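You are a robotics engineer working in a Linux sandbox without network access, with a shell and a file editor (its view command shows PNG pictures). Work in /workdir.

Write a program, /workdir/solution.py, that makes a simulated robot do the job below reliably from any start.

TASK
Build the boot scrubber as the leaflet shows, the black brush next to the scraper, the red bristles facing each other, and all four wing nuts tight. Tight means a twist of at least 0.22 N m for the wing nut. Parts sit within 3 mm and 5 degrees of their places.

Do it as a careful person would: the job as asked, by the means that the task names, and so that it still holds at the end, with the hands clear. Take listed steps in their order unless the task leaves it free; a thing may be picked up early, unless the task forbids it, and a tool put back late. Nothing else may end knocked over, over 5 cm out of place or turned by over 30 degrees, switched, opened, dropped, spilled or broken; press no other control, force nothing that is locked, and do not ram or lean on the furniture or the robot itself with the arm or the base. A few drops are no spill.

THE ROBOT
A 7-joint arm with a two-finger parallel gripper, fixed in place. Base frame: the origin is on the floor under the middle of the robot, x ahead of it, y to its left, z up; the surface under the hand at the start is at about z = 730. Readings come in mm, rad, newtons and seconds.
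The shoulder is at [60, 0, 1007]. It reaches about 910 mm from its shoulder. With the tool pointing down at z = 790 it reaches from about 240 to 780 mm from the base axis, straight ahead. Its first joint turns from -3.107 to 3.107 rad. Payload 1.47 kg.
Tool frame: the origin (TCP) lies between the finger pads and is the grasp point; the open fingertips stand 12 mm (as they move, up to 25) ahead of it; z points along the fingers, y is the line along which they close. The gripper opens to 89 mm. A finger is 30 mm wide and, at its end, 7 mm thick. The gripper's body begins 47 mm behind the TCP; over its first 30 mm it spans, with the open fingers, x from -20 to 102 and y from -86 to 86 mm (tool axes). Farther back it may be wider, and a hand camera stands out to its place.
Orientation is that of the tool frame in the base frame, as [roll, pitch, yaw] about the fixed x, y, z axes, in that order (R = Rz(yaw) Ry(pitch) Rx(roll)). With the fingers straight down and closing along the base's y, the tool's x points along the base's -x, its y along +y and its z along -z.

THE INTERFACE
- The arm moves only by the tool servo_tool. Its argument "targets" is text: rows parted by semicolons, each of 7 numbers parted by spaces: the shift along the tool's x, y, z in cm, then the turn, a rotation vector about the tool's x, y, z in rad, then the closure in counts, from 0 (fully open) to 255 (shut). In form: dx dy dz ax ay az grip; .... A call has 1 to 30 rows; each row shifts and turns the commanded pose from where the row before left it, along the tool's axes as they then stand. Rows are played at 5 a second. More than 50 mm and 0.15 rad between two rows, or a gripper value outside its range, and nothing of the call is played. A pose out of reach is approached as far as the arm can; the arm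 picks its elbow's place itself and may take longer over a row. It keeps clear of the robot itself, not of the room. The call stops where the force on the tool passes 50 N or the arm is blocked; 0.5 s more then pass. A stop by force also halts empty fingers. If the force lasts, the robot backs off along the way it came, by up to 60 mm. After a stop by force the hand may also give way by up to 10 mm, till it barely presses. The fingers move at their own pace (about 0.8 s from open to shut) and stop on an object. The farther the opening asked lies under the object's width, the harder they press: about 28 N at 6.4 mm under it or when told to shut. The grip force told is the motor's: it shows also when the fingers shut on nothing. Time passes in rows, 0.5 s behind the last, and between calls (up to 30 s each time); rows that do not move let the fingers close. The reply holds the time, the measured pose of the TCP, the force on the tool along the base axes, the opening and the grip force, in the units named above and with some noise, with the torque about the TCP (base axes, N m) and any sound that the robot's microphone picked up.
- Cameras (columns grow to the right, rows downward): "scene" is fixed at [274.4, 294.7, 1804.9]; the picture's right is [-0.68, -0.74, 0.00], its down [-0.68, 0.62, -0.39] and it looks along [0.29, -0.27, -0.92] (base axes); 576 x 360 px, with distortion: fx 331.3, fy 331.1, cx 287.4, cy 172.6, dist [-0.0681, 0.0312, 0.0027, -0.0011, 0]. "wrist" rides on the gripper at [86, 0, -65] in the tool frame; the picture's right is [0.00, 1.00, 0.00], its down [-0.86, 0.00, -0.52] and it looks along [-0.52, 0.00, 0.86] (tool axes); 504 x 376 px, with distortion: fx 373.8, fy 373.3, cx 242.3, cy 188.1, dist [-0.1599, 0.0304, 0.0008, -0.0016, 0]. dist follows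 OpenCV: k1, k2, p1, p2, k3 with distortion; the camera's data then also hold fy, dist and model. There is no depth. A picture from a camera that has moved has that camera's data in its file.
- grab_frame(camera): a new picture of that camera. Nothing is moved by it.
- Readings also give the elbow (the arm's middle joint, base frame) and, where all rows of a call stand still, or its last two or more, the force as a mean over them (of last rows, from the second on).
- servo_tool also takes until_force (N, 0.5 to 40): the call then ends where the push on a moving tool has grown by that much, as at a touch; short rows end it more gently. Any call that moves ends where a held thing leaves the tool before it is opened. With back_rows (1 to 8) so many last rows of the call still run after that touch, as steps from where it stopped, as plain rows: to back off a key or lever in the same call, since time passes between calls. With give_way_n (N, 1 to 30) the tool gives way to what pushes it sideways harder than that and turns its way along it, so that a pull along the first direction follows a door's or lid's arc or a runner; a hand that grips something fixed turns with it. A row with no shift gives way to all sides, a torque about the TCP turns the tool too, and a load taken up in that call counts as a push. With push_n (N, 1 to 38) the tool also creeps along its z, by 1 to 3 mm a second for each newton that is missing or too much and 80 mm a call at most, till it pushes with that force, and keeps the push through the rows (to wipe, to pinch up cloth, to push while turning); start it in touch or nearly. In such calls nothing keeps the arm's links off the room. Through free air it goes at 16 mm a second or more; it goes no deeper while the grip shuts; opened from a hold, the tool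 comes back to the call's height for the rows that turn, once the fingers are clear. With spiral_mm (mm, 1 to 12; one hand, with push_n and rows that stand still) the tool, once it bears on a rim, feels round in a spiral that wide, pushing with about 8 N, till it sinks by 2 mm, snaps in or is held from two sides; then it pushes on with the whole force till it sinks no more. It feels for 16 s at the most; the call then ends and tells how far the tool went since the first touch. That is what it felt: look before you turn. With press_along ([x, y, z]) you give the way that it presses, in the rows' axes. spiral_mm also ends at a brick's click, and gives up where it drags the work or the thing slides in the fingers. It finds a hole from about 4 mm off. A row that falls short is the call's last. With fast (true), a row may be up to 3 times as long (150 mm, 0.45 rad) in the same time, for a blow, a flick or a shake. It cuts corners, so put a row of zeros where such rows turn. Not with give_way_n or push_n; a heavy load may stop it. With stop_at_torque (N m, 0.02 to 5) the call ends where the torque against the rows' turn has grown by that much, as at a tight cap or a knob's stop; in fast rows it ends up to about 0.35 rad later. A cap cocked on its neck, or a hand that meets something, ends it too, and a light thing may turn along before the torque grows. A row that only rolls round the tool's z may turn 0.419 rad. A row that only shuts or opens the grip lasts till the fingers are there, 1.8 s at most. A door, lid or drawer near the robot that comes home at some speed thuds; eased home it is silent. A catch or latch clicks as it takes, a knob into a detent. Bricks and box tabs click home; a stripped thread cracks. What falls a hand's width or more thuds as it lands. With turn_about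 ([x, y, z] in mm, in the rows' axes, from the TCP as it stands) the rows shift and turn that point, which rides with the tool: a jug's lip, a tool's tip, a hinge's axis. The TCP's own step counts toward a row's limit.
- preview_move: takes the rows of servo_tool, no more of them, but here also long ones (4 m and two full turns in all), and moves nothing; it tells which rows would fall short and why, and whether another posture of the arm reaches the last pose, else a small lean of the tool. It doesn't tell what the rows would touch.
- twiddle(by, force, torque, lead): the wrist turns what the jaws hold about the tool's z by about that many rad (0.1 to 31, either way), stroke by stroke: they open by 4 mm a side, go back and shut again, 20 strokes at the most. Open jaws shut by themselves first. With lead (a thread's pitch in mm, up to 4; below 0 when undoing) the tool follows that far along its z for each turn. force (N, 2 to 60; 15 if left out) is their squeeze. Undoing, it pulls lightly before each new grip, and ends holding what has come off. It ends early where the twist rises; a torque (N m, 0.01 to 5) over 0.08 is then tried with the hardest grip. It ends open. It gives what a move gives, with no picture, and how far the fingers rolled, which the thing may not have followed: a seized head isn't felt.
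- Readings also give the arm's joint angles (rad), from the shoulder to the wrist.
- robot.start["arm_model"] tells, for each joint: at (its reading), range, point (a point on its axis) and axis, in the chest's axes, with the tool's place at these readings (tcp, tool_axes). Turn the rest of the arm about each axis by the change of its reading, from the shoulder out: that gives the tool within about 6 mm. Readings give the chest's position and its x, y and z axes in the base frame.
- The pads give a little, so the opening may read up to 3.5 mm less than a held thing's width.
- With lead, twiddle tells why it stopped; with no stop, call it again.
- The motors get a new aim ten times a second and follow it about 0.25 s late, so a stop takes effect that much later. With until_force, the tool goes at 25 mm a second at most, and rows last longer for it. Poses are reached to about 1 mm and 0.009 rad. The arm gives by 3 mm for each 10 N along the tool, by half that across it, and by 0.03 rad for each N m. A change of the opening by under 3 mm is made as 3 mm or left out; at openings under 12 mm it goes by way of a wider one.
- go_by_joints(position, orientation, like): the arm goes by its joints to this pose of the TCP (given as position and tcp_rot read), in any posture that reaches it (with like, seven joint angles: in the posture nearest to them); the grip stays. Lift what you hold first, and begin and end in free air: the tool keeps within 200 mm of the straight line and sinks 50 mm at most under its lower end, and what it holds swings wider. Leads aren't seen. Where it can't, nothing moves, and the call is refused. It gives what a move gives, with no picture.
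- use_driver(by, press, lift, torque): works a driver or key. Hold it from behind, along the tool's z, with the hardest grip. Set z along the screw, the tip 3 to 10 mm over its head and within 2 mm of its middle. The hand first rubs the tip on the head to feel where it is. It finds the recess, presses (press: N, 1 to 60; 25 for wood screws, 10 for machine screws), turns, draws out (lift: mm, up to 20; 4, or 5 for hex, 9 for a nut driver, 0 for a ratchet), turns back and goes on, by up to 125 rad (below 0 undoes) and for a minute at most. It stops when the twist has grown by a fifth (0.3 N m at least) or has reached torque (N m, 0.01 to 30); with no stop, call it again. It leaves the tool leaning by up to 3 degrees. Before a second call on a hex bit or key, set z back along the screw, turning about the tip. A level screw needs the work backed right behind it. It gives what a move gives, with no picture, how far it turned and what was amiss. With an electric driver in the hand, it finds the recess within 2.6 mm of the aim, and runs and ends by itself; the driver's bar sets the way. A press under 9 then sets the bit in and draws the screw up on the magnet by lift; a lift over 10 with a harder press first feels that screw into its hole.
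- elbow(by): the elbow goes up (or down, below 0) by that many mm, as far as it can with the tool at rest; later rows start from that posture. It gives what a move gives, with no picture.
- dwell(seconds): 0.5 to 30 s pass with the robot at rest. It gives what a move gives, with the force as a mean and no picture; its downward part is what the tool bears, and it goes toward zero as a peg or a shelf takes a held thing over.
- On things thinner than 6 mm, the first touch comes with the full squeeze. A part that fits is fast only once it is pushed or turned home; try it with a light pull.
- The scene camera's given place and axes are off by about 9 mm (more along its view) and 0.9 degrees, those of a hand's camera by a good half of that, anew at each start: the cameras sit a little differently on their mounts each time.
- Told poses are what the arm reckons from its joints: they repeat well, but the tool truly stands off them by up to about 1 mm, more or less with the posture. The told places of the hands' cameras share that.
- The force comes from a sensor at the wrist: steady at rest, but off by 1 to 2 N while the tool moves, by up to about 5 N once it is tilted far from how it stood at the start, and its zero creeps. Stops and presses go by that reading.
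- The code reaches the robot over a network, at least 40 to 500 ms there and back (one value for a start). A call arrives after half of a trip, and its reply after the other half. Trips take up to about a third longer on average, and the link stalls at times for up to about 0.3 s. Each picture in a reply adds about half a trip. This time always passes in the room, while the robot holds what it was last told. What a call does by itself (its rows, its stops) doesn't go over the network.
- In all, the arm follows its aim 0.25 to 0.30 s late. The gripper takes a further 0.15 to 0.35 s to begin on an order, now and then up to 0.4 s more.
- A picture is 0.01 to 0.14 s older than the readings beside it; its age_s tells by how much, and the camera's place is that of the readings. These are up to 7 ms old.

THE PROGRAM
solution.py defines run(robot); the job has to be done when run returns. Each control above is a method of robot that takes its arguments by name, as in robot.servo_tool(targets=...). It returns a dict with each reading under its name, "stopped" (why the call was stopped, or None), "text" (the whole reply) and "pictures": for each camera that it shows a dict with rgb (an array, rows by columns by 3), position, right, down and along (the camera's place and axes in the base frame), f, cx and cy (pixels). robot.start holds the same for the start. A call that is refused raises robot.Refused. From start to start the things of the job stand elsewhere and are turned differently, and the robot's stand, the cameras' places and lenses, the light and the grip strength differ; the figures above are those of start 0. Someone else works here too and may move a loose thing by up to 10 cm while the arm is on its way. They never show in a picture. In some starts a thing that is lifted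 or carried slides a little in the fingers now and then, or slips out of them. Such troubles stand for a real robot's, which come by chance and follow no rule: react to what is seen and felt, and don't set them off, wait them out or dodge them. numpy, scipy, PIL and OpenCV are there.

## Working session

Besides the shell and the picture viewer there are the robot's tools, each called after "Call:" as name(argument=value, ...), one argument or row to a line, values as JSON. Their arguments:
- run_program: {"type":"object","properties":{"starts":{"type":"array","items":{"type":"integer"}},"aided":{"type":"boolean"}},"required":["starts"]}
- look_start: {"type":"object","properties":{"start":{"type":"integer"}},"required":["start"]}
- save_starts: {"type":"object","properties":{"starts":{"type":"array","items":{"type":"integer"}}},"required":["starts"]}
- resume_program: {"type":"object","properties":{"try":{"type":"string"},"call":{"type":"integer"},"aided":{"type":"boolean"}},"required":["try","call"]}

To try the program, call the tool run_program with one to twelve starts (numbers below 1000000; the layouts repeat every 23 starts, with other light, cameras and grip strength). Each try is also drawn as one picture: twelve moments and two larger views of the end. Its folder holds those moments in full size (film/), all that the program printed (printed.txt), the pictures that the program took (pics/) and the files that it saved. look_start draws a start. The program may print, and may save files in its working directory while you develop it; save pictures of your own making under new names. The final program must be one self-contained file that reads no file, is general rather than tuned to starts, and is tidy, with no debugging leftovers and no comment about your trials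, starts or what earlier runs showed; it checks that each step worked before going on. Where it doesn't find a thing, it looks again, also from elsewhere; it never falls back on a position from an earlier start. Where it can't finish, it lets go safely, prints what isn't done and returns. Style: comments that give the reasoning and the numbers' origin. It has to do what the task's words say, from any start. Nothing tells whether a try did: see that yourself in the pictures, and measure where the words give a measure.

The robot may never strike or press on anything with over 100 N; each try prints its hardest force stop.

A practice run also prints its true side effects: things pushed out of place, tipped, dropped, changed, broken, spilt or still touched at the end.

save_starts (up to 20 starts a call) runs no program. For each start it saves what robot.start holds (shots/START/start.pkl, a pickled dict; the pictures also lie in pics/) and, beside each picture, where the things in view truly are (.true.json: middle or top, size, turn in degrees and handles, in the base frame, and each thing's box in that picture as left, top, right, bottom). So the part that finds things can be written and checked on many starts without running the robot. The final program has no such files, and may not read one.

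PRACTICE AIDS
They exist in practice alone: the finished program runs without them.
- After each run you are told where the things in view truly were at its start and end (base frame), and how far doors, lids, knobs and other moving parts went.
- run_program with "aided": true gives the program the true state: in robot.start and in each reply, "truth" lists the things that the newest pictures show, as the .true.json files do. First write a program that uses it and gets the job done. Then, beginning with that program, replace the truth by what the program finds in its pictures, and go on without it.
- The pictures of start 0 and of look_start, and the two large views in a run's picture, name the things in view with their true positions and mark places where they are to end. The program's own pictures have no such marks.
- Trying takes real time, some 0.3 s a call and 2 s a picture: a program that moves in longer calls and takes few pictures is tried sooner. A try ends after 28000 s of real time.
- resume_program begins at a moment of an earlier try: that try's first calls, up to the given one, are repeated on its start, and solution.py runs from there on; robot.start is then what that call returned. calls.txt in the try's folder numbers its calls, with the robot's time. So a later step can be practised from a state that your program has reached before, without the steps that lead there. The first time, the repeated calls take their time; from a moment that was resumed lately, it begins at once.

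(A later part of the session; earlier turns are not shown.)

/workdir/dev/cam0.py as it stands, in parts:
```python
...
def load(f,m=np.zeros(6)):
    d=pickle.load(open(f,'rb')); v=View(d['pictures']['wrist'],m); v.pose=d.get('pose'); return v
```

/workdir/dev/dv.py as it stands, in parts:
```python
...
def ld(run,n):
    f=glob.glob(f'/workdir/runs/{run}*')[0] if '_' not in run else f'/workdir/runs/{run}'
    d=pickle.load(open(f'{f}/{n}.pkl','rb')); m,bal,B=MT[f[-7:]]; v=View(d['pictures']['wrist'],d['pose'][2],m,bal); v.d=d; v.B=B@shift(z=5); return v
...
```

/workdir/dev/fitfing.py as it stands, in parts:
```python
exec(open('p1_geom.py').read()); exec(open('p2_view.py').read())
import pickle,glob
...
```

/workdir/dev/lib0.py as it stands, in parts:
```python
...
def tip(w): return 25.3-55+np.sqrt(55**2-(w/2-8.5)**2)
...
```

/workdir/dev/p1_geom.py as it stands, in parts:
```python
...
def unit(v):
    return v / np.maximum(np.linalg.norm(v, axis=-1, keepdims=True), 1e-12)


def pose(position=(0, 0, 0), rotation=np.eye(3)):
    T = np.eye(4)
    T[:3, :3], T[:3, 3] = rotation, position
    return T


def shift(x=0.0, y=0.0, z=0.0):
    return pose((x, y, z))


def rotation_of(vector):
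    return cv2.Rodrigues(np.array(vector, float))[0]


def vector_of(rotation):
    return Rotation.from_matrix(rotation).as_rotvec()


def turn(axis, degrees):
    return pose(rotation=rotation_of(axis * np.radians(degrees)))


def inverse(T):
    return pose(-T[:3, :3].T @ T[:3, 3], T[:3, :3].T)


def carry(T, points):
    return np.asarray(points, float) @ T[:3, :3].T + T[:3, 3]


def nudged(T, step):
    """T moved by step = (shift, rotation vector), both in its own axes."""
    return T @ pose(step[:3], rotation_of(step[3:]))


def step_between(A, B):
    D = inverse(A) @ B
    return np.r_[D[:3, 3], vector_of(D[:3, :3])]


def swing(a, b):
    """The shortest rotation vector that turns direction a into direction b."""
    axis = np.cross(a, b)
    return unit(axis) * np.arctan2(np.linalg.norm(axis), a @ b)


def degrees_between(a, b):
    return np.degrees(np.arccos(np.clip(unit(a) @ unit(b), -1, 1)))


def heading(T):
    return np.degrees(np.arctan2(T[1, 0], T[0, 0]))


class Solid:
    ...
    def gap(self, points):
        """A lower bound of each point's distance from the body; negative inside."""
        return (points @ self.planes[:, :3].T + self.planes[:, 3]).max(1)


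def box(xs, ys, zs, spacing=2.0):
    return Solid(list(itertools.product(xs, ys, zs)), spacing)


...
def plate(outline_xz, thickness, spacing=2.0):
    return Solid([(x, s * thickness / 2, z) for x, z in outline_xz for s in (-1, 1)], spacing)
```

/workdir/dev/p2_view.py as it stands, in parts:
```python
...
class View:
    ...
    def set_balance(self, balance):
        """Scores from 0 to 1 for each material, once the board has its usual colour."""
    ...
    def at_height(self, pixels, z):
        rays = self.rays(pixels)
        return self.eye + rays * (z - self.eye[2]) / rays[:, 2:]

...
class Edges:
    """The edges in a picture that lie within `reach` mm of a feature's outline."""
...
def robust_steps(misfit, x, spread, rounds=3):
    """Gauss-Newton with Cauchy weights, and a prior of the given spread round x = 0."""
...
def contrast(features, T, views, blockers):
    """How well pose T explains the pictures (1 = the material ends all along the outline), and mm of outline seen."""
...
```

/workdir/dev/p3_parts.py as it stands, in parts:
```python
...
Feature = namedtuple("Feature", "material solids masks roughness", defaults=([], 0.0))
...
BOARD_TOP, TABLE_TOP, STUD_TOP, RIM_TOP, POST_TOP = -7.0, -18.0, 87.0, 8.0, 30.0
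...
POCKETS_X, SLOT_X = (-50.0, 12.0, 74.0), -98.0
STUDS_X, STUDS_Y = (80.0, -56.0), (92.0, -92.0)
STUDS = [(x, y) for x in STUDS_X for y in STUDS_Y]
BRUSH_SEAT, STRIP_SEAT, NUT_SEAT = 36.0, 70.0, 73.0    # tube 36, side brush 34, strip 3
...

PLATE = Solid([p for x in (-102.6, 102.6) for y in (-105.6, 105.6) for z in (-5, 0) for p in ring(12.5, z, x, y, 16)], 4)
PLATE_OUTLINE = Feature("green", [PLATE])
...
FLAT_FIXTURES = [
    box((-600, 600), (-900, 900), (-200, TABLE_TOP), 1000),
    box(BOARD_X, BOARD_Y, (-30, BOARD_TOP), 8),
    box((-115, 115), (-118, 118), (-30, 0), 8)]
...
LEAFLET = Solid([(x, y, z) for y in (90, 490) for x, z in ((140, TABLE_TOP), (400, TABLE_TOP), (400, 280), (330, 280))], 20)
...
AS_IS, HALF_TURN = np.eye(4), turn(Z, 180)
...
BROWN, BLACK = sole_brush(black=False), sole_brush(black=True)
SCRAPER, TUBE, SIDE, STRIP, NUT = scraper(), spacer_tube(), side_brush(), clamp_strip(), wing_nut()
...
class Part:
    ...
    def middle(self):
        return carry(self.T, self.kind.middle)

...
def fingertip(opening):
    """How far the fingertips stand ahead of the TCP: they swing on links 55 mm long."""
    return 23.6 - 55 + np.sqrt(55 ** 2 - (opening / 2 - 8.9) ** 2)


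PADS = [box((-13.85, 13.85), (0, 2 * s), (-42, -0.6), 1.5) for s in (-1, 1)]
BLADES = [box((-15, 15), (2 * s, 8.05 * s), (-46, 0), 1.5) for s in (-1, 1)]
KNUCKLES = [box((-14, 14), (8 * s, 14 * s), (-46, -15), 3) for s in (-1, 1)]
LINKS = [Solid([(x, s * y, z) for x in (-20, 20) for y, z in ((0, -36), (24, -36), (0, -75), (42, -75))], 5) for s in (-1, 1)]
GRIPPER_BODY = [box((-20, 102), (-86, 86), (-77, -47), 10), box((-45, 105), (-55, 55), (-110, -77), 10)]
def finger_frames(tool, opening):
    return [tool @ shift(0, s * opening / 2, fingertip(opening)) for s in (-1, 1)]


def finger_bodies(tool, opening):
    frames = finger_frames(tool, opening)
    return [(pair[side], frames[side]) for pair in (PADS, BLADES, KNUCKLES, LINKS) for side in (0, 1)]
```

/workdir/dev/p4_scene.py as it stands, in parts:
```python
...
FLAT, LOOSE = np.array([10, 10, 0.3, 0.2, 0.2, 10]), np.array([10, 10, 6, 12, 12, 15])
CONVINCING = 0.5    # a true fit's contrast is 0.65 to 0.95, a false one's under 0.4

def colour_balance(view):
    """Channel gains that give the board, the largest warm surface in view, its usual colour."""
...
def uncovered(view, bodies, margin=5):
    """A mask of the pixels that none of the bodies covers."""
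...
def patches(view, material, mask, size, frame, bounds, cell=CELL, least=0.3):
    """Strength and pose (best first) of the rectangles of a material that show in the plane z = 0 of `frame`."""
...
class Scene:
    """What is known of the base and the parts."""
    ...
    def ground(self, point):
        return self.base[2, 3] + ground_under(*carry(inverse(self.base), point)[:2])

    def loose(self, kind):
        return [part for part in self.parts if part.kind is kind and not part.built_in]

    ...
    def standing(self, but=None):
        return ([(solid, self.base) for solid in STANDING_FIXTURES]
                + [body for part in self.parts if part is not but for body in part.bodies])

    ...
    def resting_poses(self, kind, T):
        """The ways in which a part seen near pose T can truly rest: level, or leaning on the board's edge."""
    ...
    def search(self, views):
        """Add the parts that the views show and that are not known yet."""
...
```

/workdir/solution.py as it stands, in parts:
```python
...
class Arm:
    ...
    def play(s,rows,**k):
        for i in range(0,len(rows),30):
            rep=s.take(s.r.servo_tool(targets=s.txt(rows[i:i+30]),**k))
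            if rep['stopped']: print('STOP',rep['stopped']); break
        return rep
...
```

```bash
cd /workdir/dev; cat > p5_arm.py <<'E'
# ----------------------------------------------------------------------------------------
# The arm
# ----------------------------------------------------------------------------------------
STRETCH = 636.0    # shoulder to wrist; the elbow is straight, and locks, at about 645
FULLY_OPEN = 89.0


class Trouble(Exception):
    """A step did not work, and has to be begun anew."""


def pointing(yaw, tilt=0.0):
    """Fingers down with the camera towards `yaw`, then tilted so that the camera rises."""
    return turn(Z, yaw) @ turn(Y, -tilt) @ turn(X, 180)


def placed(T, position):
    return pose(position, T[:3, :3])


class Kinematics:
    def __init__(self, start):
        model, chest = start["arm_model"], pose(start["chest position"], np.array(start["chest axes"]).T)
        self.home, self.limits = np.array(model["at"]), np.array(model["range"])
        self.points, self.axes = carry(chest, model["point"]), unit(np.array(model["axis"]) @ chest[:3, :3].T)
        self.tool = chest @ pose(model["tcp"], rotation_of(vector_of(np.array(model["tool_axes"]).T)))
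        self.shoulder = self.points[1]
        wrist = carry(inverse(self.tool), self.points[5])
        self.hand_length, self.wrist_offset = -wrist[2], np.hypot(*wrist[:2])

    def forward(self, joints):
        """The tool's pose, and a point on each joint's axis with its direction."""
        T, points, axes = np.eye(4), [], []
        for point, axis, angle in zip(self.points, self.axes, joints - self.home):
            points.append(T[:3, :3] @ point + T[:3, 3])
            axes.append(T[:3, :3] @ axis)
            R = rotation_of(axis * angle)
            T = T @ pose(point - R @ point, R)
        return T @ self.tool, np.array(points), np.array(axes)

    def stretch(self, T):
        """An estimate of the distance from shoulder to wrist, which lies beside the tool's axis."""
        flange = carry(inverse(T), self.shoulder) + self.hand_length * Z
        return np.hypot(np.hypot(*flange[:2]) - self.wrist_offset, flange[2])

    def solve(self, T, near=None):
        """Joint angles for a pose with the elbow up, or None if it is out of comfortable reach."""
        if self.stretch(T) > STRETCH + 5:
            return None
        wrist = carry(T, -self.hand_length * Z) - self.shoulder
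        azimuth = np.arctan2(wrist[1], wrist[0])
        roll = azimuth - np.arctan2(T[0, 1], -T[1, 1])
        joints = np.array([azimuth, 0.4, 0, 1.5, 0, 1, roll] if near is None else near, float)
        for _ in range(40):
            reached, points, axes = self.forward(joints)
            error = np.r_[(T[:3, 3] - reached[:3, 3]) / 300, vector_of(T[:3, :3] @ reached[:3, :3].T)]
            J = np.vstack([np.cross(axes, reached[:3, 3] - points).T / 300, axes.T, 0.03 * np.eye(7)[2]])
            step = np.linalg.solve(J.T @ J + 1e-4 * np.eye(7), J.T @ np.r_[error, -0.03 * joints[2]])
            if np.linalg.norm(step) < 2e-3:
                break
            joints += step * min(1, 0.4 / abs(step).max())
        if near is None:
            joints[6] = (joints[6] + np.pi) % (2 * np.pi) - np.pi
        inside = (joints > self.limits[:, 0] + 0.08).all() and (joints < self.limits[:, 1] - 0.08).all()
        comfortable = np.linalg.norm(points[5] - self.shoulder) < STRETCH and joints[3] > 0.5
        return joints if inside and comfortable and np.linalg.norm(error) < 2e-3 else None


class Arm:
    """The robot's controls, in terms of the tool poses that go with the hand camera's pictures."""

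    def __init__(self, robot):
        self.robot, self.kinematics = robot, Kinematics(robot.start)
        self.mount, self.balance = STATED_MOUNT, np.ones(3)
        # The readings stand off those poses by a millimetre or two, which every picture measures.
        self.offsets, self.closure = [np.zeros(3)], 0
        self.take(robot.start)
        self.aim = self.reading

    def take(self, reply):
        self.reading = pose(reply["position"], Rotation.from_euler("xyz", reply["tcp_rot"]).as_matrix())
        self.joints, self.opening = np.array(reply["joint angles"]), reply["grip_width"]
        self.force, self.torque = np.array(reply["wrist_force"]), np.array(reply["wrist_torque"])
        self.squeeze, self.stopped = reply["gripper_force"], reply["stopped"]
        self.clock = reply["clock"]  #DEV

    @property
    def offset(self):
        return pose(np.mean(self.offsets[-6:], 0))

    @property
    def tool(self):
        return self.offset @ self.reading

    @property
    def target(self):
        """The commanded pose; unlike the reading it is free of the joints' play."""
        return self.offset @ self.aim

    def picture(self):
        view = View(self.robot.grab_frame(camera="wrist")["pictures"]["wrist"], self.opening, self.mount, self.balance)
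        self.offsets.append(view.tool[:3, 3] - self.reading[:3, 3])
        keep(view)  #DEV
        return view

    def rows(self, steps, **options):
        """Play steps (mm and rad, in the tool's axes). True if they ran to their end."""
        for first in range(0, len(steps), 30):
            batch, path = steps[first:first + 30], [self.aim]
            for step in batch:
                path += [nudged(path[-1], step * share) for share in (0.25, 0.5, 0.75, 1)]
            text = "; ".join(" ".join(f"{v:.5f}" for v in (*step[:3] / 10, *step[3:])) + f" {self.closure}" for step in batch)
            self.take(self.robot.servo_tool(targets=text, **options))
            if self.stopped:    # the commanded pose is then as far along the rows as the tool got
                self.aim = min(path, key=lambda T: np.linalg.norm(step_between(T, self.reading) * (1, 1, 1, 50, 50, 50)))
            else:
                self.aim = path[-1]
            if "push_n" in options or np.linalg.norm(self.aim[:3, 3] - self.reading[:3, 3]) > 12:
                self.aim = self.reading
            if self.stopped:
                return False
        return True

    def steps_to(self, goal, pace, eased=True):
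        """A straight way from the commanded pose, at most `pace` mm and 0.14 rad a row."""
        start = self.target
        way, twist = goal[:3, 3] - start[:3, 3], step_between(start, goal)[3:]
        count = int(max(np.linalg.norm(way) / pace, np.linalg.norm(twist) / 0.14) * (1.6 if eased else 1)) + 1
        shares = np.linspace(0, 1, count + 1)
        if eased:
            shares = (1 - np.cos(np.pi * shares)) / 2
        path = [pose(start[:3, 3] + way * s, start[:3, :3] @ rotation_of(twist * s)) for s in shares]
        return [step_between(a, b) for a, b in zip(path, path[1:])]

    def move(self, goal, pace=45, **options):
        """Go straight to a pose where nothing should be in the way."""
        if not self.rows(self.steps_to(goal, pace, eased=not options), **options):
            raise Trouble(f"a move was stopped ({self.stopped})")

    def feel(self, goal, force, pace=1.0):
        """Go straight towards a pose; True if a touch ended the move."""
        return not self.rows(self.steps_to(goal, pace, eased=False), until_force=force)

    def swing_to(self, goal, joints):
        asked = inverse(self.offset) @ goal
        self.take(self.robot.go_by_joints(position=asked[:3, 3].tolist(), like=joints.tolist(),
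                                          orientation=Rotation.from_matrix(asked[:3, :3]).as_euler("xyz").tolist()))
        self.aim = self.reading if self.stopped else asked
        if self.stopped:
            raise Trouble(f"a move was stopped ({self.stopped})")

    def set_opening(self, millimetres):
        """The fingers take up this opening during the next move."""
        self.closure = int(np.clip(round((FULLY_OPEN - millimetres) / 0.349), 0, 255))

    def grip(self, millimetres):
        self.set_opening(millimetres)
        self.rows([np.zeros(6)])
E
cat > harness.py <<'E'

# ---- development harness ----
import pickle, time, traceback
np.set_printoptions(precision=1, suppress=True, linewidth=200)
LOG = {'n': 0, 'f': None, 'arm': None, 't0': time.time()}
def log(*a):
    if LOG['f'] is None: LOG['f'] = open('log.txt', 'w')
    arm = LOG['arm']
    print('%6.1f' % (arm.clock if arm else 0), *[round(float(x), 2) if isinstance(x, (float, np.floating)) else x for x in a], file=LOG['f'], flush=True)
def keep(view):
    LOG['n'] += 1; view.n = LOG['n']
    pickle.dump(dict(picture=LOG['pic'], opening=view.opening, mount=view.mount, balance=LOG['arm'].balance if LOG['arm'] else np.ones(3), truth=LOG['truth']), open('v%03d.pkl' % LOG['n'], 'wb'))
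    view.truth = LOG['truth']
def note(view, parts, held=False):
    pickle.dump([(p.kind.name, p.T, held) for p in parts], open('n%03d.pkl' % view.n, 'wb'))
def desc(p):
    t = np.degrees(np.arccos(np.clip(p.T[2, 2], -1, 1)))
    return f"{p.kind.name} {p.middle.round(1)} yaw {heading(p.T):.0f} tilt {t:.0f} xz {np.degrees(np.arcsin(np.clip(p.T[2, 0], -1, 1))):.0f}"
def true_of(p, view):
    L = [t for t in (view.truth or []) if p.kind.name in t['name']]
    if not L: return ''
    t = min(L, key=lambda t: np.linalg.norm(t['centre'] - p.middle))
    return f"| true {t['centre']} yaw {t['yaw']} tilt {t['tilt']}"
def six(step): return np.r_[step[:3], np.degrees(step[3:])].round(1)
class Spy:
    def __init__(s, robot): s.robot = robot; s.start = robot.start; s.Refused = robot.Refused; s.n = 0
    def __getattr__(s, name):
        def call(**k):
            s.n += 1; LOG['call'] = s.n
            r = getattr(s.robot, name)(**k)
            if name == 'grab_frame': LOG['pic'] = r['pictures'][k['camera']]; LOG['truth'] = r.get('truth')
            else:
                extra = [l for l in r['text'].split('\n') if l.split(':')[0] in ('sound', 'heard', 'the tool went since the first touch') or 'thud' in l or 'crack' in l]
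                with open('trace.txt', 'a') as f:
                    print(s.n, r['clock'], name, k['targets'].count(';') + 1 if 'targets' in k else '', {a: b for a, b in k.items() if a not in ('targets', 'like', 'position', 'orientation')}, r['position'], 'f', r['wrist_force'], 't', r['wrist_torque'], 'w', r['grip_width'], r['gripper_force'], 'q', np.round(r['joint angles'], 2).tolist(), (r['stopped'] or '')[:70], extra, file=f)
                if extra and 'touch' not in extra[0]: log('SOUND', extra)
            return r
        return call
E
cat > build.py <<'E'
"""build.py final | dev | exp FILE"""
import sys,glob,re
mode=sys.argv[1]
src='\n\n'.join(open(f).read().strip('\n')+'\n' for f in sorted(glob.glob('/workdir/dev/p[0-9]_*.py')))
if mode=='final':
    src='\n'.join(l for l in src.split('\n') if not l.rstrip().endswith('#DEV'))
else:
    src+=open('/workdir/dev/harness.py').read()
    if mode=='exp': src+='\n'+open(sys.argv[2]).read()
compile(src,'solution','exec')
open('/workdir/solution.py','w').write(src); print(len(src.split('\n')),'lines')
E
cat > t_.py <<'E'
from dv import *
import time
K=Kinematics(pickle.load(open('../shots/0/start.pkl','rb'))); print(K.hand_length,K.wrist_offset,K.shoulder)
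for p,yaw,tilt in [((617,83,845),0,75),((753,83,845),0,75),((753,83,845),-30,75),((753,-101,845),40,75),((617,-101,845),60,75),((617,-101,845),90,75),((617,-101,845),0,90),((753,233,845),15,72),((753,233,845),160,-40),((617,233,845),120,-40),((617,233,845),90,-40),((450,-300,755),0,-15),((450,-300,755),90,-15),((450,-300,755),120,-15),((450,-300,755),180,50),((450,-300,755),90,50),((450,-300,755),-30,50),((753,233,850),0,0),((753,233,850),15,4),((753,-201,850),0,0),((753,-201,850),0,3)]:
    T=placed(pointing(yaw,tilt),p); t=time.time(); q=K.solve(T); print(p,yaw,tilt,q,round(K.stretch(T)),None if q is None else (K.forward(q)[1][5],round(np.linalg.norm(K.forward(q)[1][5]-K.shoulder))),'%.0f ms'%(1e3*(time.time()-t)))
E
python3 t_.py
```

```text
246.78574653310716 75.95851043890347 [  59.9    0.1 1007. ]
(617, 83, 845) 0 75 [ 0.27  0.77 -0.    2.4   0.27 -1.34  0.01] 333 (array([358.97,  82.46, 835.53]), 354) 5 ms
(753, 83, 845) 0 75 [ 0.2   0.93 -0.    1.9   0.23 -1.01 -0.07] 465 (array([495.02,  88.4 , 835.71]), 476) 2 ms
(753, 83, 845) -30 75 [ 0.32  0.72 -0.    1.76 -2.03  0.93  2.54] 479 (array([538.91, 156.63, 969.17]), 505) 2 ms
(753, -101, 845) 40 75 [-0.4   0.81  0.    1.62  1.76  1.06 -2.41] 511 (array([ 549.11, -206.04,  963.64]), 533) 2 ms
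(617, -101, 845) 60 75 [-0.59  0.68  0.    1.83  1.36  1.4  -2.51] 468 (array([ 466.79, -271.23,  968.03]), 491) 2 ms
(617, -101, 845) 90 75 [-0.57  1.05  0.    1.17  1.    1.83 -2.37] 593 (array([ 564.29, -325.21,  961.74]), 602) 2 ms
(617, -101, 845) 0 90 None 331 None 3 ms
(753, 233, 845) 15 72 [ 0.37  0.95 -0.    1.79  0.13 -0.86 -0.05] 497 (array([502.59, 170.16, 849.15]), 500) 2 ms
(753, 233, 845) 160 -40 [ 0.4   0.77 -0.    1.47 -0.95  0.57 -1.65] 547 (array([ 573.68,  217.67, 1030.17]), 558) 2 ms
(617, 233, 845) 120 -40 [ 0.62  0.65 -0.    1.59 -0.78  1.13 -1.04] 530 (array([ 495.41,  312.22, 1058.58]), 538) 1 ms
(617, 233, 845) 90 -40 [ 0.61  0.94 -0.    1.05 -0.55  1.59 -0.84] 613 (array([ 560.31,  352.9 , 1066.55]), 615) 1 ms
(450, -300, 755) 0 -15 [-0.6   0.54 -0.    1.92 -0.19  0.9  -0.47] 470 (array([ 448.39, -265.77, 1010.93]), 471) 1 ms
(450, -300, 755) 90 -15 [-0.63  0.39 -0.    2.26 -0.58  0.39 -1.67] 382 (array([ 374.4 , -228.82,  991.42]), 389) 2 ms
(450, -300, 755) 120 -15 [-0.68  0.37 -0.    2.35 -0.49  0.2  -2.31] 361 (array([ 344.68, -230.07,  980.16]), 367) 2 ms
(450, -300, 755) 180 50 [-0.47  1.03 -0.    1.18 -0.36  1.73  2.76] 599 (array([ 593.63, -272.03,  967.74]), 600) 1 ms
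(450, -300, 755) 90 50 [-0.9   0.93  0.    1.39  0.5   1.57 -2.67] 568 (array([ 415.21, -445.62,  965.38]), 572) 1 ms
(450, -300, 755) -30 50 [-0.77  0.67  0.    2.6  -0.22 -0.99 -0.04] 295 (array([ 245.42, -178.69,  855.5 ]), 299) 2 ms
(753, 233, 850) 0 0 None 661 None 0 ms
(753, 233, 850) 15 4 None 644 None 0 ms
(753, -201, 850) 0 0 None 652 None 0 ms
(753, -201, 850) 0 3 None 639 None 1 ms
```

```bash
cd /workdir/dev; cat >> p3_parts.py <<'E'


def skin(solid, spacing):
    """Points all over a solid's surface."""
    spans = zip(solid.corners.min(0), solid.corners.max(0))
    grid = np.array(list(itertools.product(*[np.linspace(a, b, int((b - a) / spacing) + 2) for a, b in spans])))
    return np.vstack([solid.corners, solid.points, grid[abs(solid.gap(grid) + spacing / 2) < spacing / 2 + 0.01]])


# The front 33 mm of each finger are what the camera's place is measured by.
FINGER_FRONTS = [Feature("dark", [box((-13.85, 13.85), (0, 2 * s), (-33, -0.6)), box((-15, 15), (2 * s, 8.05 * s), (-33, 0))],
                         [box((-15, 15), (0, 8 * s), (-46, -33)), KNUCKLES[side], LINKS[side]]) for side, s in enumerate((-1, 1))]
E
cat >> p4_scene.py <<'E'


def plates_in(view):
    """Where the green plate may be, best first. The kit is laid out with the scraper's end towards the robot."""
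    frame = shift(z=ROUGH_PLATE_HEIGHT)
    seen = view.at_height(view.size * np.array([(0, 0), (1, 0), (0, 1), (1, 1)]), ROUGH_PLATE_HEIGHT)[:, :2]
    found = patches(view, "green", uncovered(view, finger_bodies(view.tool, view.opening)), (234, 234), frame,
                    np.array([seen.min(0), seen.max(0)]).T, cell=4.0, least=0.4)
    return [placed(turn(Z, (heading(T) + 45) % 90 - 45), T[:3, 3]) for _, T in found]


def calibrate(views, base):
    """The camera's place on the gripper and the base's pose, from the outlines of the fingers and the plate."""
    spread = np.r_[5, 5, 5, np.radians([1, 1, 1]), 15, 15, 8, np.radians([0.1, 0.1, 5])]
    step = np.zeros(12)

    def base_for(x):
        for view in views:
            view.mount = nudged(STATED_MOUNT, x[:6])
        return nudged(base, x[6:])

    for reach in (12, 8, 4, 2, 1, 0.6, 0.6):
        T = base_for(step)
        plates = [Edges(view, PLATE_OUTLINE, T, finger_bodies(view.tool, view.opening), 1.5 * reach) for view in views]
        fingers = [(Edges(view, FINGER_FRONTS[side], frame, finger_bodies(view.tool, view.opening)[1 - side::2], reach), frame)
                   for view in views for side, frame in enumerate(finger_frames(view.tool, view.opening))]

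        def misfit(x):
            moved = base_for(x)
            return np.concatenate([0.6 * e.misfit(moved) for e in plates] + [e.misfit(frame) for e, frame in fingers])

        step = robust_steps(misfit, step, spread)
    base = base_for(step)
    return views[0].mount, base
E
python3 - <<'E'
import re
s=open('p4_scene.py').read()
s=s.replace("CONVINCING = 0.5 ","ROUGH_PLATE_HEIGHT = 748.0    # the table is at about 730, the board is 11 thick and the plate stands 7 high\nCONVINCING = 0.5 ")
open('p4_scene.py','w').write(s)
s=open('p5_arm.py').read()
a=s.index('def placed'); b=s.index('class Kinematics'); f=s[a:b]; s=s[:a]+s[b:]; open('p5_arm.py','w').write(s)
s=open('p1_geom.py').read(); s=s.replace('def rotation_of',f+'def rotation_of'); open('p1_geom.py','w').write(s)
E
cat > t_.py <<'E'
from dv import *
import time
for s in (1,3,5,7,8,15):
    V=[ld(f'008_start{s}',n) for n in 'o0 c0 c1 c2 c3'.split()]; m0=V[0].mount; B0=V[0].B
    for v in V: v.mount=STATED_MOUNT
    bal=colour_balance(V[0])
    for v in V: v.set_balance(bal)
    t=time.time(); P=plates_in(V[0]); t1=time.time()
    for sub in (V,V[:4]):
        m,B=calibrate(sub,P[0])
        bl=[finger_bodies(v.tool,v.opening) for v in V]
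        print(s,len(P),step_between(B0,P[0])[:3],'mount',step_between(m0,m)*[1,1,1,57,57,57],'base',step_between(B0,B)*[1,1,1,57,57,57],np.array(contrast([PLATE_OUTLINE],B,V,bl)),'%.1f %.1f'%(t1-t,time.time()-t1))
E
python3 t_.py
```

```text
1 1 [ 8.63  5.16 -0.75] mount [-0.06 -0.01  0.08 -0.02  0.01 -0.04] base [-0.05 -0.    0.33 -0.01 -0.02  0.04] [   0.93 1858.  ] 0.1 0.4
1 1 [ 8.63  5.16 -0.75] mount [-0.08  0.02  0.09 -0.01  0.02 -0.05] base [ 0.01  0.03  0.4  -0.   -0.03  0.05] [   0.93 1858.  ] 0.1 0.7
3 1 [5.28 0.28 0.06] mount [-0.02  0.01  0.14 -0.02  0.01  0.  ] base [-0.02  0.02  0.37 -0.02  0.04 -0.  ] [   0.92 1934.  ] 0.1 0.4
3 1 [5.28 0.28 0.06] mount [-0.04 -0.    0.14 -0.02  0.02 -0.01] base [-0.01  0.01  0.39 -0.01  0.02  0.01] [   0.92 1934.  ] 0.1 0.7
5 1 [ 9.69 -3.27 -0.24] mount [ 0.   -0.05 -0.06 -0.04  0.    0.  ] base [-0.01  0.01  0.55 -0.    0.    0.  ] [   0.87 1858.  ] 0.1 0.4
5 1 [ 9.69 -3.27 -0.24] mount [ 0.04 -0.04 -0.09 -0.04 -0.01  0.02] base [-0.1   0.03  0.5  -0.01 -0.02 -0.01] [   0.87 1858.  ] 0.1 0.7
7 1 [ 7.99 -5.89 -0.78] mount [-0.03  0.02  0.06 -0.01  0.01 -0.01] base [-0.09  0.    0.36 -0.01 -0.05  0.  ] [   0.94 1784.  ] 0.1 0.4
7 1 [ 7.99 -5.89 -0.78] mount [-0.02  0.01  0.06 -0.01  0.01 -0.  ] base [-0.07 -0.01  0.44 -0.01 -0.03  0.01] [   0.94 1784.  ] 0.1 0.7
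8 1 [-2.02  3.22 -0.75] mount [-0.04  0.    0.03 -0.03  0.02  0.01] base [-0.08 -0.02  0.47  0.02 -0.05 -0.01] [   0.93 1816.  ] 0.1 0.4
8 1 [-2.02  3.22 -0.75] mount [-0.03 -0.   -0.01 -0.02  0.01 -0.  ] base [-0.15 -0.    0.52  0.02 -0.05  0.  ] [   0.94 1816.  ] 0.1 0.7
15 1 [ 7.32 -5.25 -0.35] mount [ 0.03 -0.04  0.02 -0.04 -0.    0.02] base [-0.07  0.05  0.65 -0.05 -0.05 -0.04] [   0.9 1846. ] 0.1 0.4
15 1 [ 7.32 -5.25 -0.35] mount [ 0.01 -0.05  0.03 -0.04  0.01  0.02] base [ 0.    0.    0.8  -0.02 -0.03 -0.02] [   0.9 1846. ] 0.1 0.7
```

```bash
cd /workdir/dev; sed -i 's/(-102.6, 102.6) for y in (-105.6, 105.6)/(-102.8, 102.8) for y in (-105.8, 105.8)/' p3_parts.py
cat > p6_plan.py <<'E'
# ----------------------------------------------------------------------------------------
# Choosing grasps. The hand always comes and goes from above, so a map of heights tells
# whether there is room for it.
# ----------------------------------------------------------------------------------------
class Relief:
    CORNER, SHAPE = np.array([150.0, -850.0]), (950, 1700)    # one cell a millimetre

    def __init__(self, bodies, floor):
        self.heights, self.widened = np.full(self.SHAPE, floor, np.float32), {}
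        for solid, T in bodies:
            corners = carry(T, solid.corners)[:, :2] - self.CORNER
            low, high = (np.clip(c, 0, self.SHAPE).astype(int) for c in (corners.min(0), corners.max(0) + 2))
            cells = np.stack(np.meshgrid(np.arange(low[0], high[0]), np.arange(low[1], high[1]), indexing="ij"), -1)
            planes = solid.planes @ inverse(T)
            slope = np.where(abs(planes[:, 2]) < 1e-6, 1e-6, planes[:, 2])
            z = -((cells + self.CORNER) @ planes[:, :2].T + planes[:, 3]) / slope
            top, bottom = z[..., slope > 0].min(-1), z[..., slope < 0].max(-1)
            patch = self.heights[low[0]:high[0], low[1]:high[1]]
            np.maximum(patch, np.where(top > bottom, top, floor), out=patch)

    def under(self, points, margin):
        """The greatest height within `margin` mm of each point."""
        if margin not in self.widened:
            shape = cv2.MORPH_ELLIPSE if margin < 10 else cv2.MORPH_RECT
            self.widened[margin] = cv2.dilate(self.heights, cv2.getStructuringElement(shape, (2 * margin + 1,) * 2))
        i, j = np.clip(points[..., :2] - self.CORNER + 0.5, 0, np.array(self.SHAPE) - 1).astype(int).T
        return self.widened[margin][i, j].T

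    def room(self, points, margin):
        return (points[:, 2] - self.under(points, margin)).min()

    def finger_room(self, tool, opening, margin=2):
        frames = finger_frames(tool, opening)
        return self.room(np.vstack([carry(frame, points) for frame, points in zip(frames, FINGER_POINTS)]), margin)

    def hand_room(self, tool, opening, margin=2):
        """How far the hand could sink before its fingers touch, or its body comes within 5 mm of anything."""
        return min(self.finger_room(tool, opening, margin), self.room(carry(tool, BODY_POINTS), 6) - 5)


FINGER_POINTS = [np.vstack([PADS[s].points[::2], BLADES[s].points[::2], KNUCKLES[s].points, skin(LINKS[s], 5)]) for s in (0, 1)]
BODY_POINTS = np.vstack([skin(solid, 11) for solid in GRIPPER_BODY])
PAD_FACE = np.array([(x, 0, z) for x in np.linspace(-15, 15, 31) for z in np.linspace(-40, 0, 41)])
WRIST_RADIUS = 55.0

# A way to hold a part: the tool's pose, the part's width there, the opening to arrive with,
# and whether the fingertips have to feel for the ground to get enough of the part.
Grasp = namedtuple("Grasp", "tool width opening grounded cost")
# A grasp, and where the part is taken with it: its place in the scrubber, or a spot to be put down at.
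Plan = namedtuple("Plan", "grasp goal final")


def pinch(frame, yaw, tilt, width, low, high, roll=0, back=0):
    """The tool's pose that closes along the frame's y, with the pads centred on its heights from low to high."""
    hand = turn(X, roll) @ pointing(yaw, tilt)
    faces = np.vstack([carry(hand, PAD_FACE + s * (width / 2 + 8) * Y) for s in (-1, 1)])
    bottom = faces[:, 2].min()
    x = faces[faces[:, 2] - bottom <= high - low, 0].mean()
    y = np.tan(np.radians(roll)) * (bottom + (high - low) / 2)
    return frame @ shift(-x, y, low - bottom) @ hand @ shift(back, 0, -fingertip(width))


def lean_of(part):
    """Degrees from standing as it is built in; a tube may stand on either end."""
    lean = degrees_between(part.T[:3, 2], Z)
    return min(lean, 180 - lean) if part.kind is TUBE else lean


def level_frame(point, across):
    return pose(point) @ turn(Z, np.degrees(np.arctan2(-across[0], across[1])))


def grasps_of_long_part(part, ground):
    # Middle and width across, lowest height of the fingertips (they must clear the pockets' rims or the
    # side brush below), highest that the pads can press on, and the farthest grip from the middle.
    y, width, low, high, farthest = {BROWN: (0, 40, 6, 15.5, 36), BLACK: (0, 40, 6, 15.5, 36), SCRAPER: (0, 4, 25, 44, 18),
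                                     SIDE: (13.5, 57, 12, 31, 54), STRIP: (0, 28, -3, 3, 36)}[part.kind]
    grounded = part.kind is STRIP and part.T[2, 3] - ground < 5
    for offset, yaw, tilt in itertools.product(range(-farthest, farthest + 1, 18), (0, 180), range(-30, 31, 5)):
        frame, cost = part.T @ shift(offset, y), abs(tilt) + 0.4 * abs(offset)
        if abs(tilt) <= (5 if part.kind is STRIP else 30):
            for room, extra in ((18, 0), (10, 15)):
                yield Grasp(pinch(frame, yaw, tilt, width, 0 if grounded else low, high), width, width + room, grounded, cost + extra)
        if part.kind in (BROWN, BLACK) and tilt % 10 == 0:
            # Beyond the reach of an upright hand, it leans sideways and takes the brush by its edges.
            for roll in (-32, -26, -20, -14, -8, 8, 14, 20, 26, 32):
                yield Grasp(pinch(frame, yaw, tilt, 44, 2.5, 30, roll), 44, 70, False, 100 + cost + 2 * abs(roll))


def grasps_of_tube(part, ground):
    if lean_of(part) < 45:
        frame = part.T if part.T[2, 2] > 0 else part.T @ TUBE.twins[1]
        for yaw, tilt, room in itertools.product(range(0, 360, 15), (0, 10, 20), (18, 10)):
            yield Grasp(pinch(frame @ turn(Z, yaw - heading(frame)), 0, tilt, 20, 20, 36), 20, 20 + room, False, tilt + 18 - room)
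        return
    axis = part.T[:3, 2]
    for way, tilt, room in itertools.product((-1, 1), (-25, -20, -15, 0, 20), (18, 10)):
        # The end towards the camera will be its top, and is held so that the fingers stay off the ground then.
        frame = level_frame(part.middle + 5 * way * axis, np.cross(Z, way * axis))
        yield Grasp(pinch(frame, 0, tilt, 20, -8, 2), 20, 20 + room, False, abs(tilt + 22) + 18 - room)


def grasps_of_nut(part, ground):
    if lean_of(part) < 25:
        # Flat on both wings, just above the boss.
        for yaw, tilt in itertools.product((0, 180), (0, 5, -5, 10, -10)):
            yield Grasp(pinch(part.T, yaw, tilt, 3, 11.5, 20), 3, 18, False, 2 * abs(tilt))
    tips = carry(part.T, [(-19.3, 0, 15), (19.3, 0, 15)])
    span = tips[1] - tips[0]
    if abs(span[2]) < 22:
        # From wing tip to wing tip. One of them lies on the ground, so the pads' whole edge has to.
        width, depth = np.hypot(*span[:2]) + 1, tips[:, 2].min() - tips[:, 2].mean() - 5
        for yaw, skew, back, room in itertools.product((0, 180), (0, -10, 10), (9, 0, -9), (12, 7)):
            frame = level_frame(tips.mean(0), span) @ turn(Z, skew)
            yield Grasp(pinch(frame, yaw, 0, width, depth, 5, back=back), width, width + room, True,
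                        30 + 2 * abs(skew) + 12 - room + (9 - back) / 2)
    if abs(part.T[2, 1]) < 0.6:
        # Across the boss, where the wings stand out of the way.
        frame = level_frame(carry(part.T, (0, 0, 5)), part.T[:3, 1])
        for yaw, tilt in itertools.product((0, 180), (0, -15, 15)):
            yield Grasp(pinch(frame, yaw, tilt, 16, -4, 6), 16, 32, False, 60 + abs(tilt))


class Planner:
    # How far a part may be let go above its seat: the rest of its way is guided.
    DROP = {BROWN: 3.5, BLACK: 3.5, SCRAPER: 3, TUBE: 16, SIDE: 6, STRIP: 6, NUT: 2}

    def __init__(self, scene, kinematics, part):
        self.scene, self.kinematics, self.part = scene, kinematics, part
        floor = scene.base[2, 3] + TABLE_TOP
        bodies = scene.standing(but=part) + [(solid, scene.base) for solid in FLAT_FIXTURES + [LEAFLET]]
        self.others, self.everything = Relief(bodies, floor), Relief(bodies + part.bodies, floor)

    def reachable(self, tool):
        joints = self.kinematics.solve(tool)
        return joints is not None and self.others.room(self.kinematics.forward(joints)[1][5:], 45) > WRIST_RADIUS

    def grasps(self):
        """The ways in which the hand can get at the part, cheapest first."""
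        part, found = self.part, []
        source = {TUBE: grasps_of_tube, NUT: grasps_of_nut}.get(part.kind, grasps_of_long_part)
        for grasp in source(part, self.scene.ground(part.middle)):
            if self.kinematics.stretch(grasp.tool) > STRETCH:
                continue
            room = min(self.everything.hand_room(grasp.tool, grasp.opening), self.others.hand_room(grasp.tool, grasp.width))
            if grasp.grounded and -6.5 < room < 1:
                grasp = grasp._replace(tool=shift(z=-room) @ grasp.tool)
                if part.kind is NUT and not self.covers_wing_tips(grasp):
                    continue
            elif room < 1:
                continue
            else:
                grasp = grasp._replace(grounded=False)
            narrow = self.everything.finger_room(grasp.tool, grasp.opening, 5) < -2
            found.append(grasp._replace(cost=grasp.cost + 25 * narrow))
        return sorted(found, key=lambda grasp: grasp.cost)

    def covers_wing_tips(self, grasp):
        tips = carry(inverse(grasp.tool) @ self.part.T, [(-19.3, 0, 15), (19.3, 0, 15)])
        return tips[:, 2].max() < fingertip(grasp.width) + 2.5

    def drop(self, tool, width):
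        """How far above its seat a part has to be let go for the hand to have room."""
        return max(0, -min(self.others.hand_room(tool, width), self.others.hand_room(tool, width + RELEASE)))

    def can_build_in(self, held, width, goal):
        tool = goal @ inverse(held)
        if degrees_between(tool[:3, 2], -Z) > 35 or self.kinematics.stretch(tool) > STRETCH:
            return False
        hover = shift(z=self.scene.base[2, 3] + STUD_TOP + 10 - goal[2, 3]) @ tool
        return self.drop(tool, width) <= self.DROP[self.part.kind] and self.reachable(tool) and self.reachable(hover)

    def ways_in(self, held, width, seats):
        """The poses at its seats which the part can be given when it is held so, handiest first."""
        kind = self.part.kind
        spins = [turn(Z, angle) for angle in range(0, 360, 15)] if kind.small else [AS_IS]
        goals = [seat @ spin @ twin for seat in seats for spin in spins for twin in kind.twins[:1 if kind is NUT else 2]]
        goals.sort(key=lambda goal: self.awkwardness(goal @ inverse(held)))
        return (goal for goal in goals if self.can_build_in(held, width, goal))

    def awkwardness(self, tool):
        """Degrees by which the camera is turned from pointing away from the robot."""
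        return degrees_between(tool[:3, 0] * (1, 1, 0), (tool[:3, 3] - self.kinematics.shoulder) * (1, 1, 0))

    def free_spots(self):
        """Level places with room all round, near the robot and within the board's width."""
        spots = carry(self.scene.base, [(x, y, 0) for x in range(-300, -120, 15) for y in range(-300, 301, 20)])
        spots[:, 2] = [self.scene.ground(spot) for spot in spots]
        reach = 32 if self.part.kind.small else int(self.part.kind.radius) + 12
        level = self.others.under(spots, reach) < spots[:, 2] + 1
        level &= [all(self.scene.ground(spot + reach * way) == spot[2] for way in (X, -X, Y, -Y)) for spot in spots]
        handy = self.part.middle * (0, 0.7, 0) + 480 * X
        return sorted(spots[level], key=lambda spot: np.linalg.norm((spot - handy)[:2]))

    def ways_down(self, held, width, spots, leans):
        """Poses on the spots in which the held part can be put down, leaning by one of the given angles."""
        kind, current = self.part.kind, self.part.T
        up = -Z if kind is TUBE and held[0, 2] < 0 and lean_of(self.part) > 45 or kind is TUBE and current[2, 2] < -0.7 else Z
        righting = swing(current[:3, :3] @ up, Z)
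        for lean, spot in itertools.product(leans, spots):
            rotation = pose(rotation=rotation_of(righting - unit(righting) * np.radians(lean)) @ current[:3, :3])
            goals = []
            for yaw in range(0, 360, 20):
                goal = turn(Z, yaw) @ rotation
                corners = carry(goal, kind.corners)
                goals.append(pose(spot - (*carry(goal, kind.middle)[:2], corners[:, 2].min())) @ goal)
            for goal in sorted(goals, key=lambda goal: self.awkwardness(goal @ inverse(held))):
                tool = goal @ inverse(held)
                if self.drop(tool, width) < 0.7 and self.reachable(tool) and self.reachable(shift(z=120) @ tool):
                    yield goal

    def leans(self):
        """The leans to put the part down at: the first ones leave it standing, the last only lay it elsewhere."""
        lean = lean_of(self.part)
        if not self.part.kind.small or lean < 25:
            return [(0,)]
        # A nut stands up by itself from 45 degrees, a tube from 29.
        return [(15, 20, 25) if self.part.kind is NUT else (0, 5), (min(lean, 90),)]

    def plan(self, seats):
        """Straight into a seat if that can be done, else by way of a free spot; None if the part can't be got at."""
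        grasps = [grasp for grasp in self.grasps() if self.reachable(grasp.tool)][:40]
        direct = [grasp for grasp in grasps if grasp.cost < (30 if self.part.kind is NUT else 100) and lean_of(self.part) < 35]
        for grasp in direct:
            for goal in self.ways_in(inverse(grasp.tool) @ self.part.T, grasp.width, seats):
                return Plan(grasp, goal, True)
        spots = self.free_spots()[:30:6]
        for leans in self.leans():
            for grasp in grasps[:8]:
                for goal in self.ways_down(inverse(grasp.tool) @ self.part.T, grasp.width, spots, leans):
                    return Plan(grasp, goal, False)
        return None


RELEASE = 9.0    # mm by which the fingers open to let go
E
cat > tplan.py <<'E'
from dv import *
import time,sys,os
K=Kinematics(pickle.load(open('../shots/0/start.pkl','rb')))
def ang(T): return 'yaw %.0f tilt %.0f roll %.0f'%(heading(T),np.degrees(np.arcsin(T[2,0])),np.degrees(np.arcsin(T[2,1])))
for s in map(int,sys.argv[1:]):
    V=[ld(f'008_start{s}',n) for n in 'o0 o1 o2 o3 o4 o5 o6'.split()]
    S=Scene(V[0].B); S.search(V); B=S.base
    steps=[(BROWN,[shift(x)@turn(Z,90)]) for x in POCKETS_X[:0:-1]]+[(BLACK,[shift(POCKETS_X[0])@turn(Z,90)]),(SCRAPER,[shift(SLOT_X)@turn(Z,90)])]+[(TUBE,[shift(x,y)]) for x,y in STUDS]+[(SIDE,[shift(12,y,BRUSH_SEAT)@turn(Z,180*(y>0))]) for y in STUDS_Y]+[(STRIP,[shift(12,y,STRIP_SEAT)]) for y in STUDS_Y]+[(NUT,[shift(x,y,81)]) for x,y in STUDS]
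    print('start',s)
    for kind,seats in steps:
        seats=[B@x for x in seats]
        if not S.loose(kind): print('  none',kind.name); continue
        for k in range(4):
            p=min(S.loose(kind),key=lambda p:lean_of(p)//30*1000+np.hypot(*p.middle[:2])) if k==0 else p
            t=time.time(); P=Planner(S,K,p); pl=P.plan(seats)
            if pl is None: print('  NO PLAN',desc(p)); S.parts.remove(p); break
            held=inverse(pl.grasp.tool)@p.T; put=pl.goal@inverse(held)
            print('  ',desc(p)[:-7],'|',ang(pl.grasp.tool),'c %.0f'%pl.grasp.cost,'G'*pl.grasp.grounded,'->',pl.final,pl.goal[:3,3].round(),ang(put),'drop %.1f'%P.drop(put,pl.grasp.width),'%.1fs'%(time.time()-t))
            p.T=pl.goal
            if pl.final: p.built_in=True; break
            R=S.resting_poses(kind,pose(p.middle,rotation_of(swing(p.T[:3,2],Z))@p.T[:3,:3])@pose(-kind.middle)) if kind is NUT and lean_of(p)<40 else []
            if R: p.T=R[0]
E
python3 tplan.py 3 8
```

```text
start 3
   brown sole brush [ 632.8 -409.6  760. ] yaw 90 tilt 0 xz 0 | yaw -90 tilt 10 roll -0 c 10  -> True [ 746. -110.  748.] yaw -90 tilt 10 roll 0 drop 0.0 0.8s
   brown sole brush [ 705.  -410.   759.9] yaw 90 tilt 0 xz 0 | yaw -90 tilt 25 roll -0 c 32  -> True [ 684. -110.  748.] yaw -90 tilt 25 roll 0 drop 1.5 0.7s
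   black sole brush [ 777.1 -410.4  759.8] yaw 90 tilt 0 xz 0 | yaw -97 tilt 19 roll -20 c 167  -> False [ 402. -270.  730.] yaw -37 tilt 19 roll -20 drop 0.0 0.5s
   black sole brush [ 401.8 -270.3  748.9] yaw 150 tilt 0 xz -0 | yaw -30 tilt 10 roll 0 c 10  -> True [ 622. -110.  748.] yaw -90 tilt 10 roll 0 drop 0.0 1.8s
   scraper [ 572.1 -410.3  763.3] yaw 90 tilt 0 xz 0 | yaw 90 tilt 0 roll -0 c 0  -> True [ 574. -110.  748.] yaw -90 tilt -0 roll 0 drop 0.0 0.6s
   spacer tube [442.6 122.6 747.9] yaw -1 tilt 0 xz -0 | yaw 0 tilt -0 roll -0 c 0  -> True [752. -18. 748.] yaw 1 tilt 0 roll 0 drop 1.4 0.5s
   spacer tube [498.  267.3 758.9] yaw -5 tilt 0 xz -0 | yaw -0 tilt 10 roll -0 c 10  -> True [ 752. -202.  748.] yaw -10 tilt 10 roll 0 drop 2.5 0.6s
   spacer tube [428.1 -54.1 739.9] yaw 141 tilt 90 xz -0 | yaw -129 tilt -20 roll 0 c 2  -> False [447. -30. 766.] yaw -69 tilt 70 roll 0 drop 0.0 0.4s
   spacer tube [446.7 -30.3 747.9] yaw -159 tilt 180 xz 0 | yaw 0 tilt 0 roll 0 c 0  -> True [616. -18. 784.] yaw -6 tilt 0 roll 0 drop 1.4 0.6s
   spacer tube [464.4 234.6 739.9] yaw 83 tilt 90 xz 1 | yaw 173 tilt -20 roll 0 c 2  -> False [447. 170. 766.] yaw -47 tilt 70 roll 0 drop 0.0 0.4s
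   spacer tube [446.6 169.7 747.9] yaw -138 tilt 180 xz -0 | yaw 0 tilt 0 roll 0 c 0  -> True [ 616. -202.  784.] yaw -27 tilt 0 roll -0 drop 2.7 0.6s
   side brush [696.9 144.1 758.1] yaw 180 tilt 0 xz 0 | yaw -0 tilt -0 roll 0 c 0  -> True [684. -18. 784.] yaw 0 tilt 0 roll 0 drop 0.0 0.8s
   side brush [696.7 234.5 758.1] yaw 180 tilt 0 xz -0 | yaw 180 tilt -0 roll -0 c 0  -> True [ 684. -202.  784.] yaw 0 tilt -0 roll 0 drop 0.0 0.8s
  NO PLAN clamp strip [696.9  61.8 751.9] yaw -0 tilt 0 xz -0 v 0.82
  NO PLAN clamp strip [ 696.8 -281.6  751.1] yaw 0 tilt 0 xz -0 v 0.86
   wing nut [ 516.7 -469.3  751. ] yaw 90 tilt 0 xz 0 | yaw 90 tilt 0 roll -0 c 0  -> True [752. -18. 829.] yaw 0 tilt 0 roll 0 drop 0.0 0.4s
   wing nut [ 452.6 -370.9  735.7] yaw 110 tilt 86 xz 5 | yaw 20 tilt 0 roll 0 c 34 G -> False [ 446. -248.  732.] yaw -80 tilt 71 roll 0 drop 0.2 0.5s
   wing nut [ 446.8 -250.3  740.3] yaw 14 tilt 0 xz 0 | yaw 14 tilt 5 roll 0 c 10  -> True [ 752. -202.  829.] yaw -15 tilt 5 roll 0 drop 0.0 0.5s
   wing nut [ 423.  -423.8  737.7] yaw 152 tilt 98 xz -0 | yaw -118 tilt 0 roll 0 c 30  -> False [ 443. -292.  733.] yaw 22 tilt 73 roll -0 drop 0.0 0.6s
   wing nut [ 446.8 -290.3  740.3] yaw -68 tilt 0 xz 0 | yaw -68 tilt 0 roll 0 c 0  -> True [616. -18. 829.] yaw 0 tilt 0 roll 0 drop 0.0 0.4s
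   wing nut [ 537.2 -386.1  748. ] yaw -116 tilt 92 xz -1 | yaw 164 tilt 0 roll 0 c 50  -> False [ 454. -278.  738.] yaw -36 tilt -2 roll -0 drop 0.0 0.8s
   wing nut [ 446.8 -270.3  737.9] yaw 44 tilt 90 xz -1 | yaw 134 tilt 0 roll 0 c 30  -> False [ 445. -192.  732.] yaw 34 tilt 75 roll -0 drop 0.0 0.7s
   wing nut [ 446.8 -190.3  740.3] yaw -54 tilt 0 xz -0 | yaw -54 tilt -0 roll -0 c 0  -> True [ 616. -202.  829.] yaw -15 tilt -0 roll -0 drop 0.0 0.4s
start 8
   brown sole brush [ 633.9 -158.1  760.8] yaw 90 tilt 0 xz -0 | yaw 90 tilt 10 roll 0 c 10  -> True [747. 142. 749.] yaw 90 tilt 10 roll 0 drop 0.0 1.0s
   brown sole brush [ 706.2 -158.3  760.8] yaw 90 tilt 0 xz 0 | yaw 90 tilt 10 roll 0 c 10  -> True [685. 142. 749.] yaw 90 tilt 10 roll 0 drop 0.0 1.3s
   black sole brush [ 830.8 -182.8  755.1] yaw 87 tilt 15 xz -1 | yaw 84 tilt -10 roll 17 c 174  -> False [ 389. -119.  731.] yaw -18 tilt -8 roll 32 drop 0.0 0.5s
   black sole brush [ 388.6 -118.7  749.8] yaw -13 tilt 0 xz 0 | yaw -13 tilt 10 roll 0 c 10  -> True [623. 142. 749.] yaw 90 tilt 10 roll 0 drop 0.0 1.9s
   scraper [ 573.3 -158.9  765.3] yaw 90 tilt 0 xz -0 | yaw 90 tilt -0 roll 0 c 0  -> True [575. 142. 749.] yaw 90 tilt 0 roll 0 drop 0.0 0.7s
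   spacer tube [493.8 300.9 759.8] yaw 1 tilt 0 xz -0 | yaw 0 tilt 10 roll 0 c 10  -> True [753. 234. 749.] yaw 14 tilt 10 roll 0 drop 2.8 0.5s
   spacer tube [573.6 472.2 759.8] yaw 1 tilt 0 xz -0 | yaw 75 tilt -0 roll -0 c 0  -> True [753.  50. 749.] yaw -1 tilt 0 roll 0 drop 1.4 0.4s
   spacer tube [465.9 232.9 740.7] yaw 92 tilt 90 xz 5 | yaw -178 tilt -20 roll 0 c 2  -> False [448. 161. 767.] yaw 82 tilt 70 roll 0 drop 0.0 0.3s
   spacer tube [448.  161.4 748.8] yaw -13 tilt 180 xz -0 | yaw 0 tilt -0 roll -0 c 0  -> True [617. 234. 785.] yaw 28 tilt -0 roll 0 drop 2.7 0.5s
   spacer tube [467.7 500.6 740.7] yaw 100 tilt 90 xz -6 | yaw -170 tilt -20 roll 0 c 2  -> False [448. 341. 767.] yaw -10 tilt 70 roll -0 drop 0.0 0.4s
   spacer tube [447.6 341.4 748.8] yaw -94 tilt 180 xz 0 | yaw -0 tilt -0 roll 0 c 0  -> True [617.  50. 785.] yaw 4 tilt 0 roll -0 drop 1.4 0.5s
   side brush [659.1 398.5 758.9] yaw 169 tilt 0 xz -0 | yaw 169 tilt -5 roll -0 c 5  -> True [685. 234. 785.] yaw -180 tilt -5 roll 0 drop 0.0 0.5s
   side brush [697.3 487.4 758.9] yaw 180 tilt 0 xz -0 | yaw 180 tilt -30 roll -0 c 37  -> False [381. 331. 731.] yaw 40 tilt -30 roll 0 drop 0.0 0.4s
   side brush [372.6 341.2 747.8] yaw 40 tilt 0 xz 0 | yaw 40 tilt 0 roll 0 c 0  -> True [685.  50. 785.] yaw 0 tilt 0 roll 0 drop 0.0 1.0s
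  NO PLAN clamp strip [697.9 -30.3 752.2] yaw 0 tilt 0 xz -0 v 0.93
  NO PLAN clamp strip [698.  314.  752.1] yaw 0 tilt 0 xz -0 v 0.87
   wing nut [472.7   2.6 739.6] yaw 120 tilt 86 xz -2 | yaw -160 tilt 0 roll 0 c 50 G -> False [473.   3. 739.] yaw 0 tilt -0 roll 0 drop 0.0 0.7s
   wing nut [463.3   1.4 739.4] yaw -80 tilt 86 xz -2 | yaw -170 tilt 0 roll 0 c 30  -> False [462. -41. 733.] yaw 50 tilt 71 roll -0 drop 0.0 0.4s
   wing nut [463.4 -38.6 741.1] yaw 138 tilt 0 xz -0 | yaw 138 tilt 10 roll 0 c 20  -> True [753. 234. 830.] yaw 15 tilt 10 roll 0 drop 0.0 0.3s
  NO PLAN wing nut [ 475.6 -212.4  739. ] yaw -15 tilt 88 xz -19 v 0.77
   wing nut [544.  -48.3 749.3] yaw -20 tilt 90 xz -15 | yaw -110 tilt 0 roll 0 c 30 G -> False [537. -56. 744.] yaw -50 tilt 75 roll -0 drop 0.0 0.4s
   wing nut [538.4 -58.4 752.1] yaw 25 tilt 0 xz -0 | yaw -155 tilt 0 roll 0 c 0  -> True [617. 234. 830.] yaw 30 tilt 0 roll 0 drop 0.0 0.3s
  NO PLAN wing nut [ 485.  -164.8  742.6] yaw -81 tilt 155 xz -0 v 0.82
```

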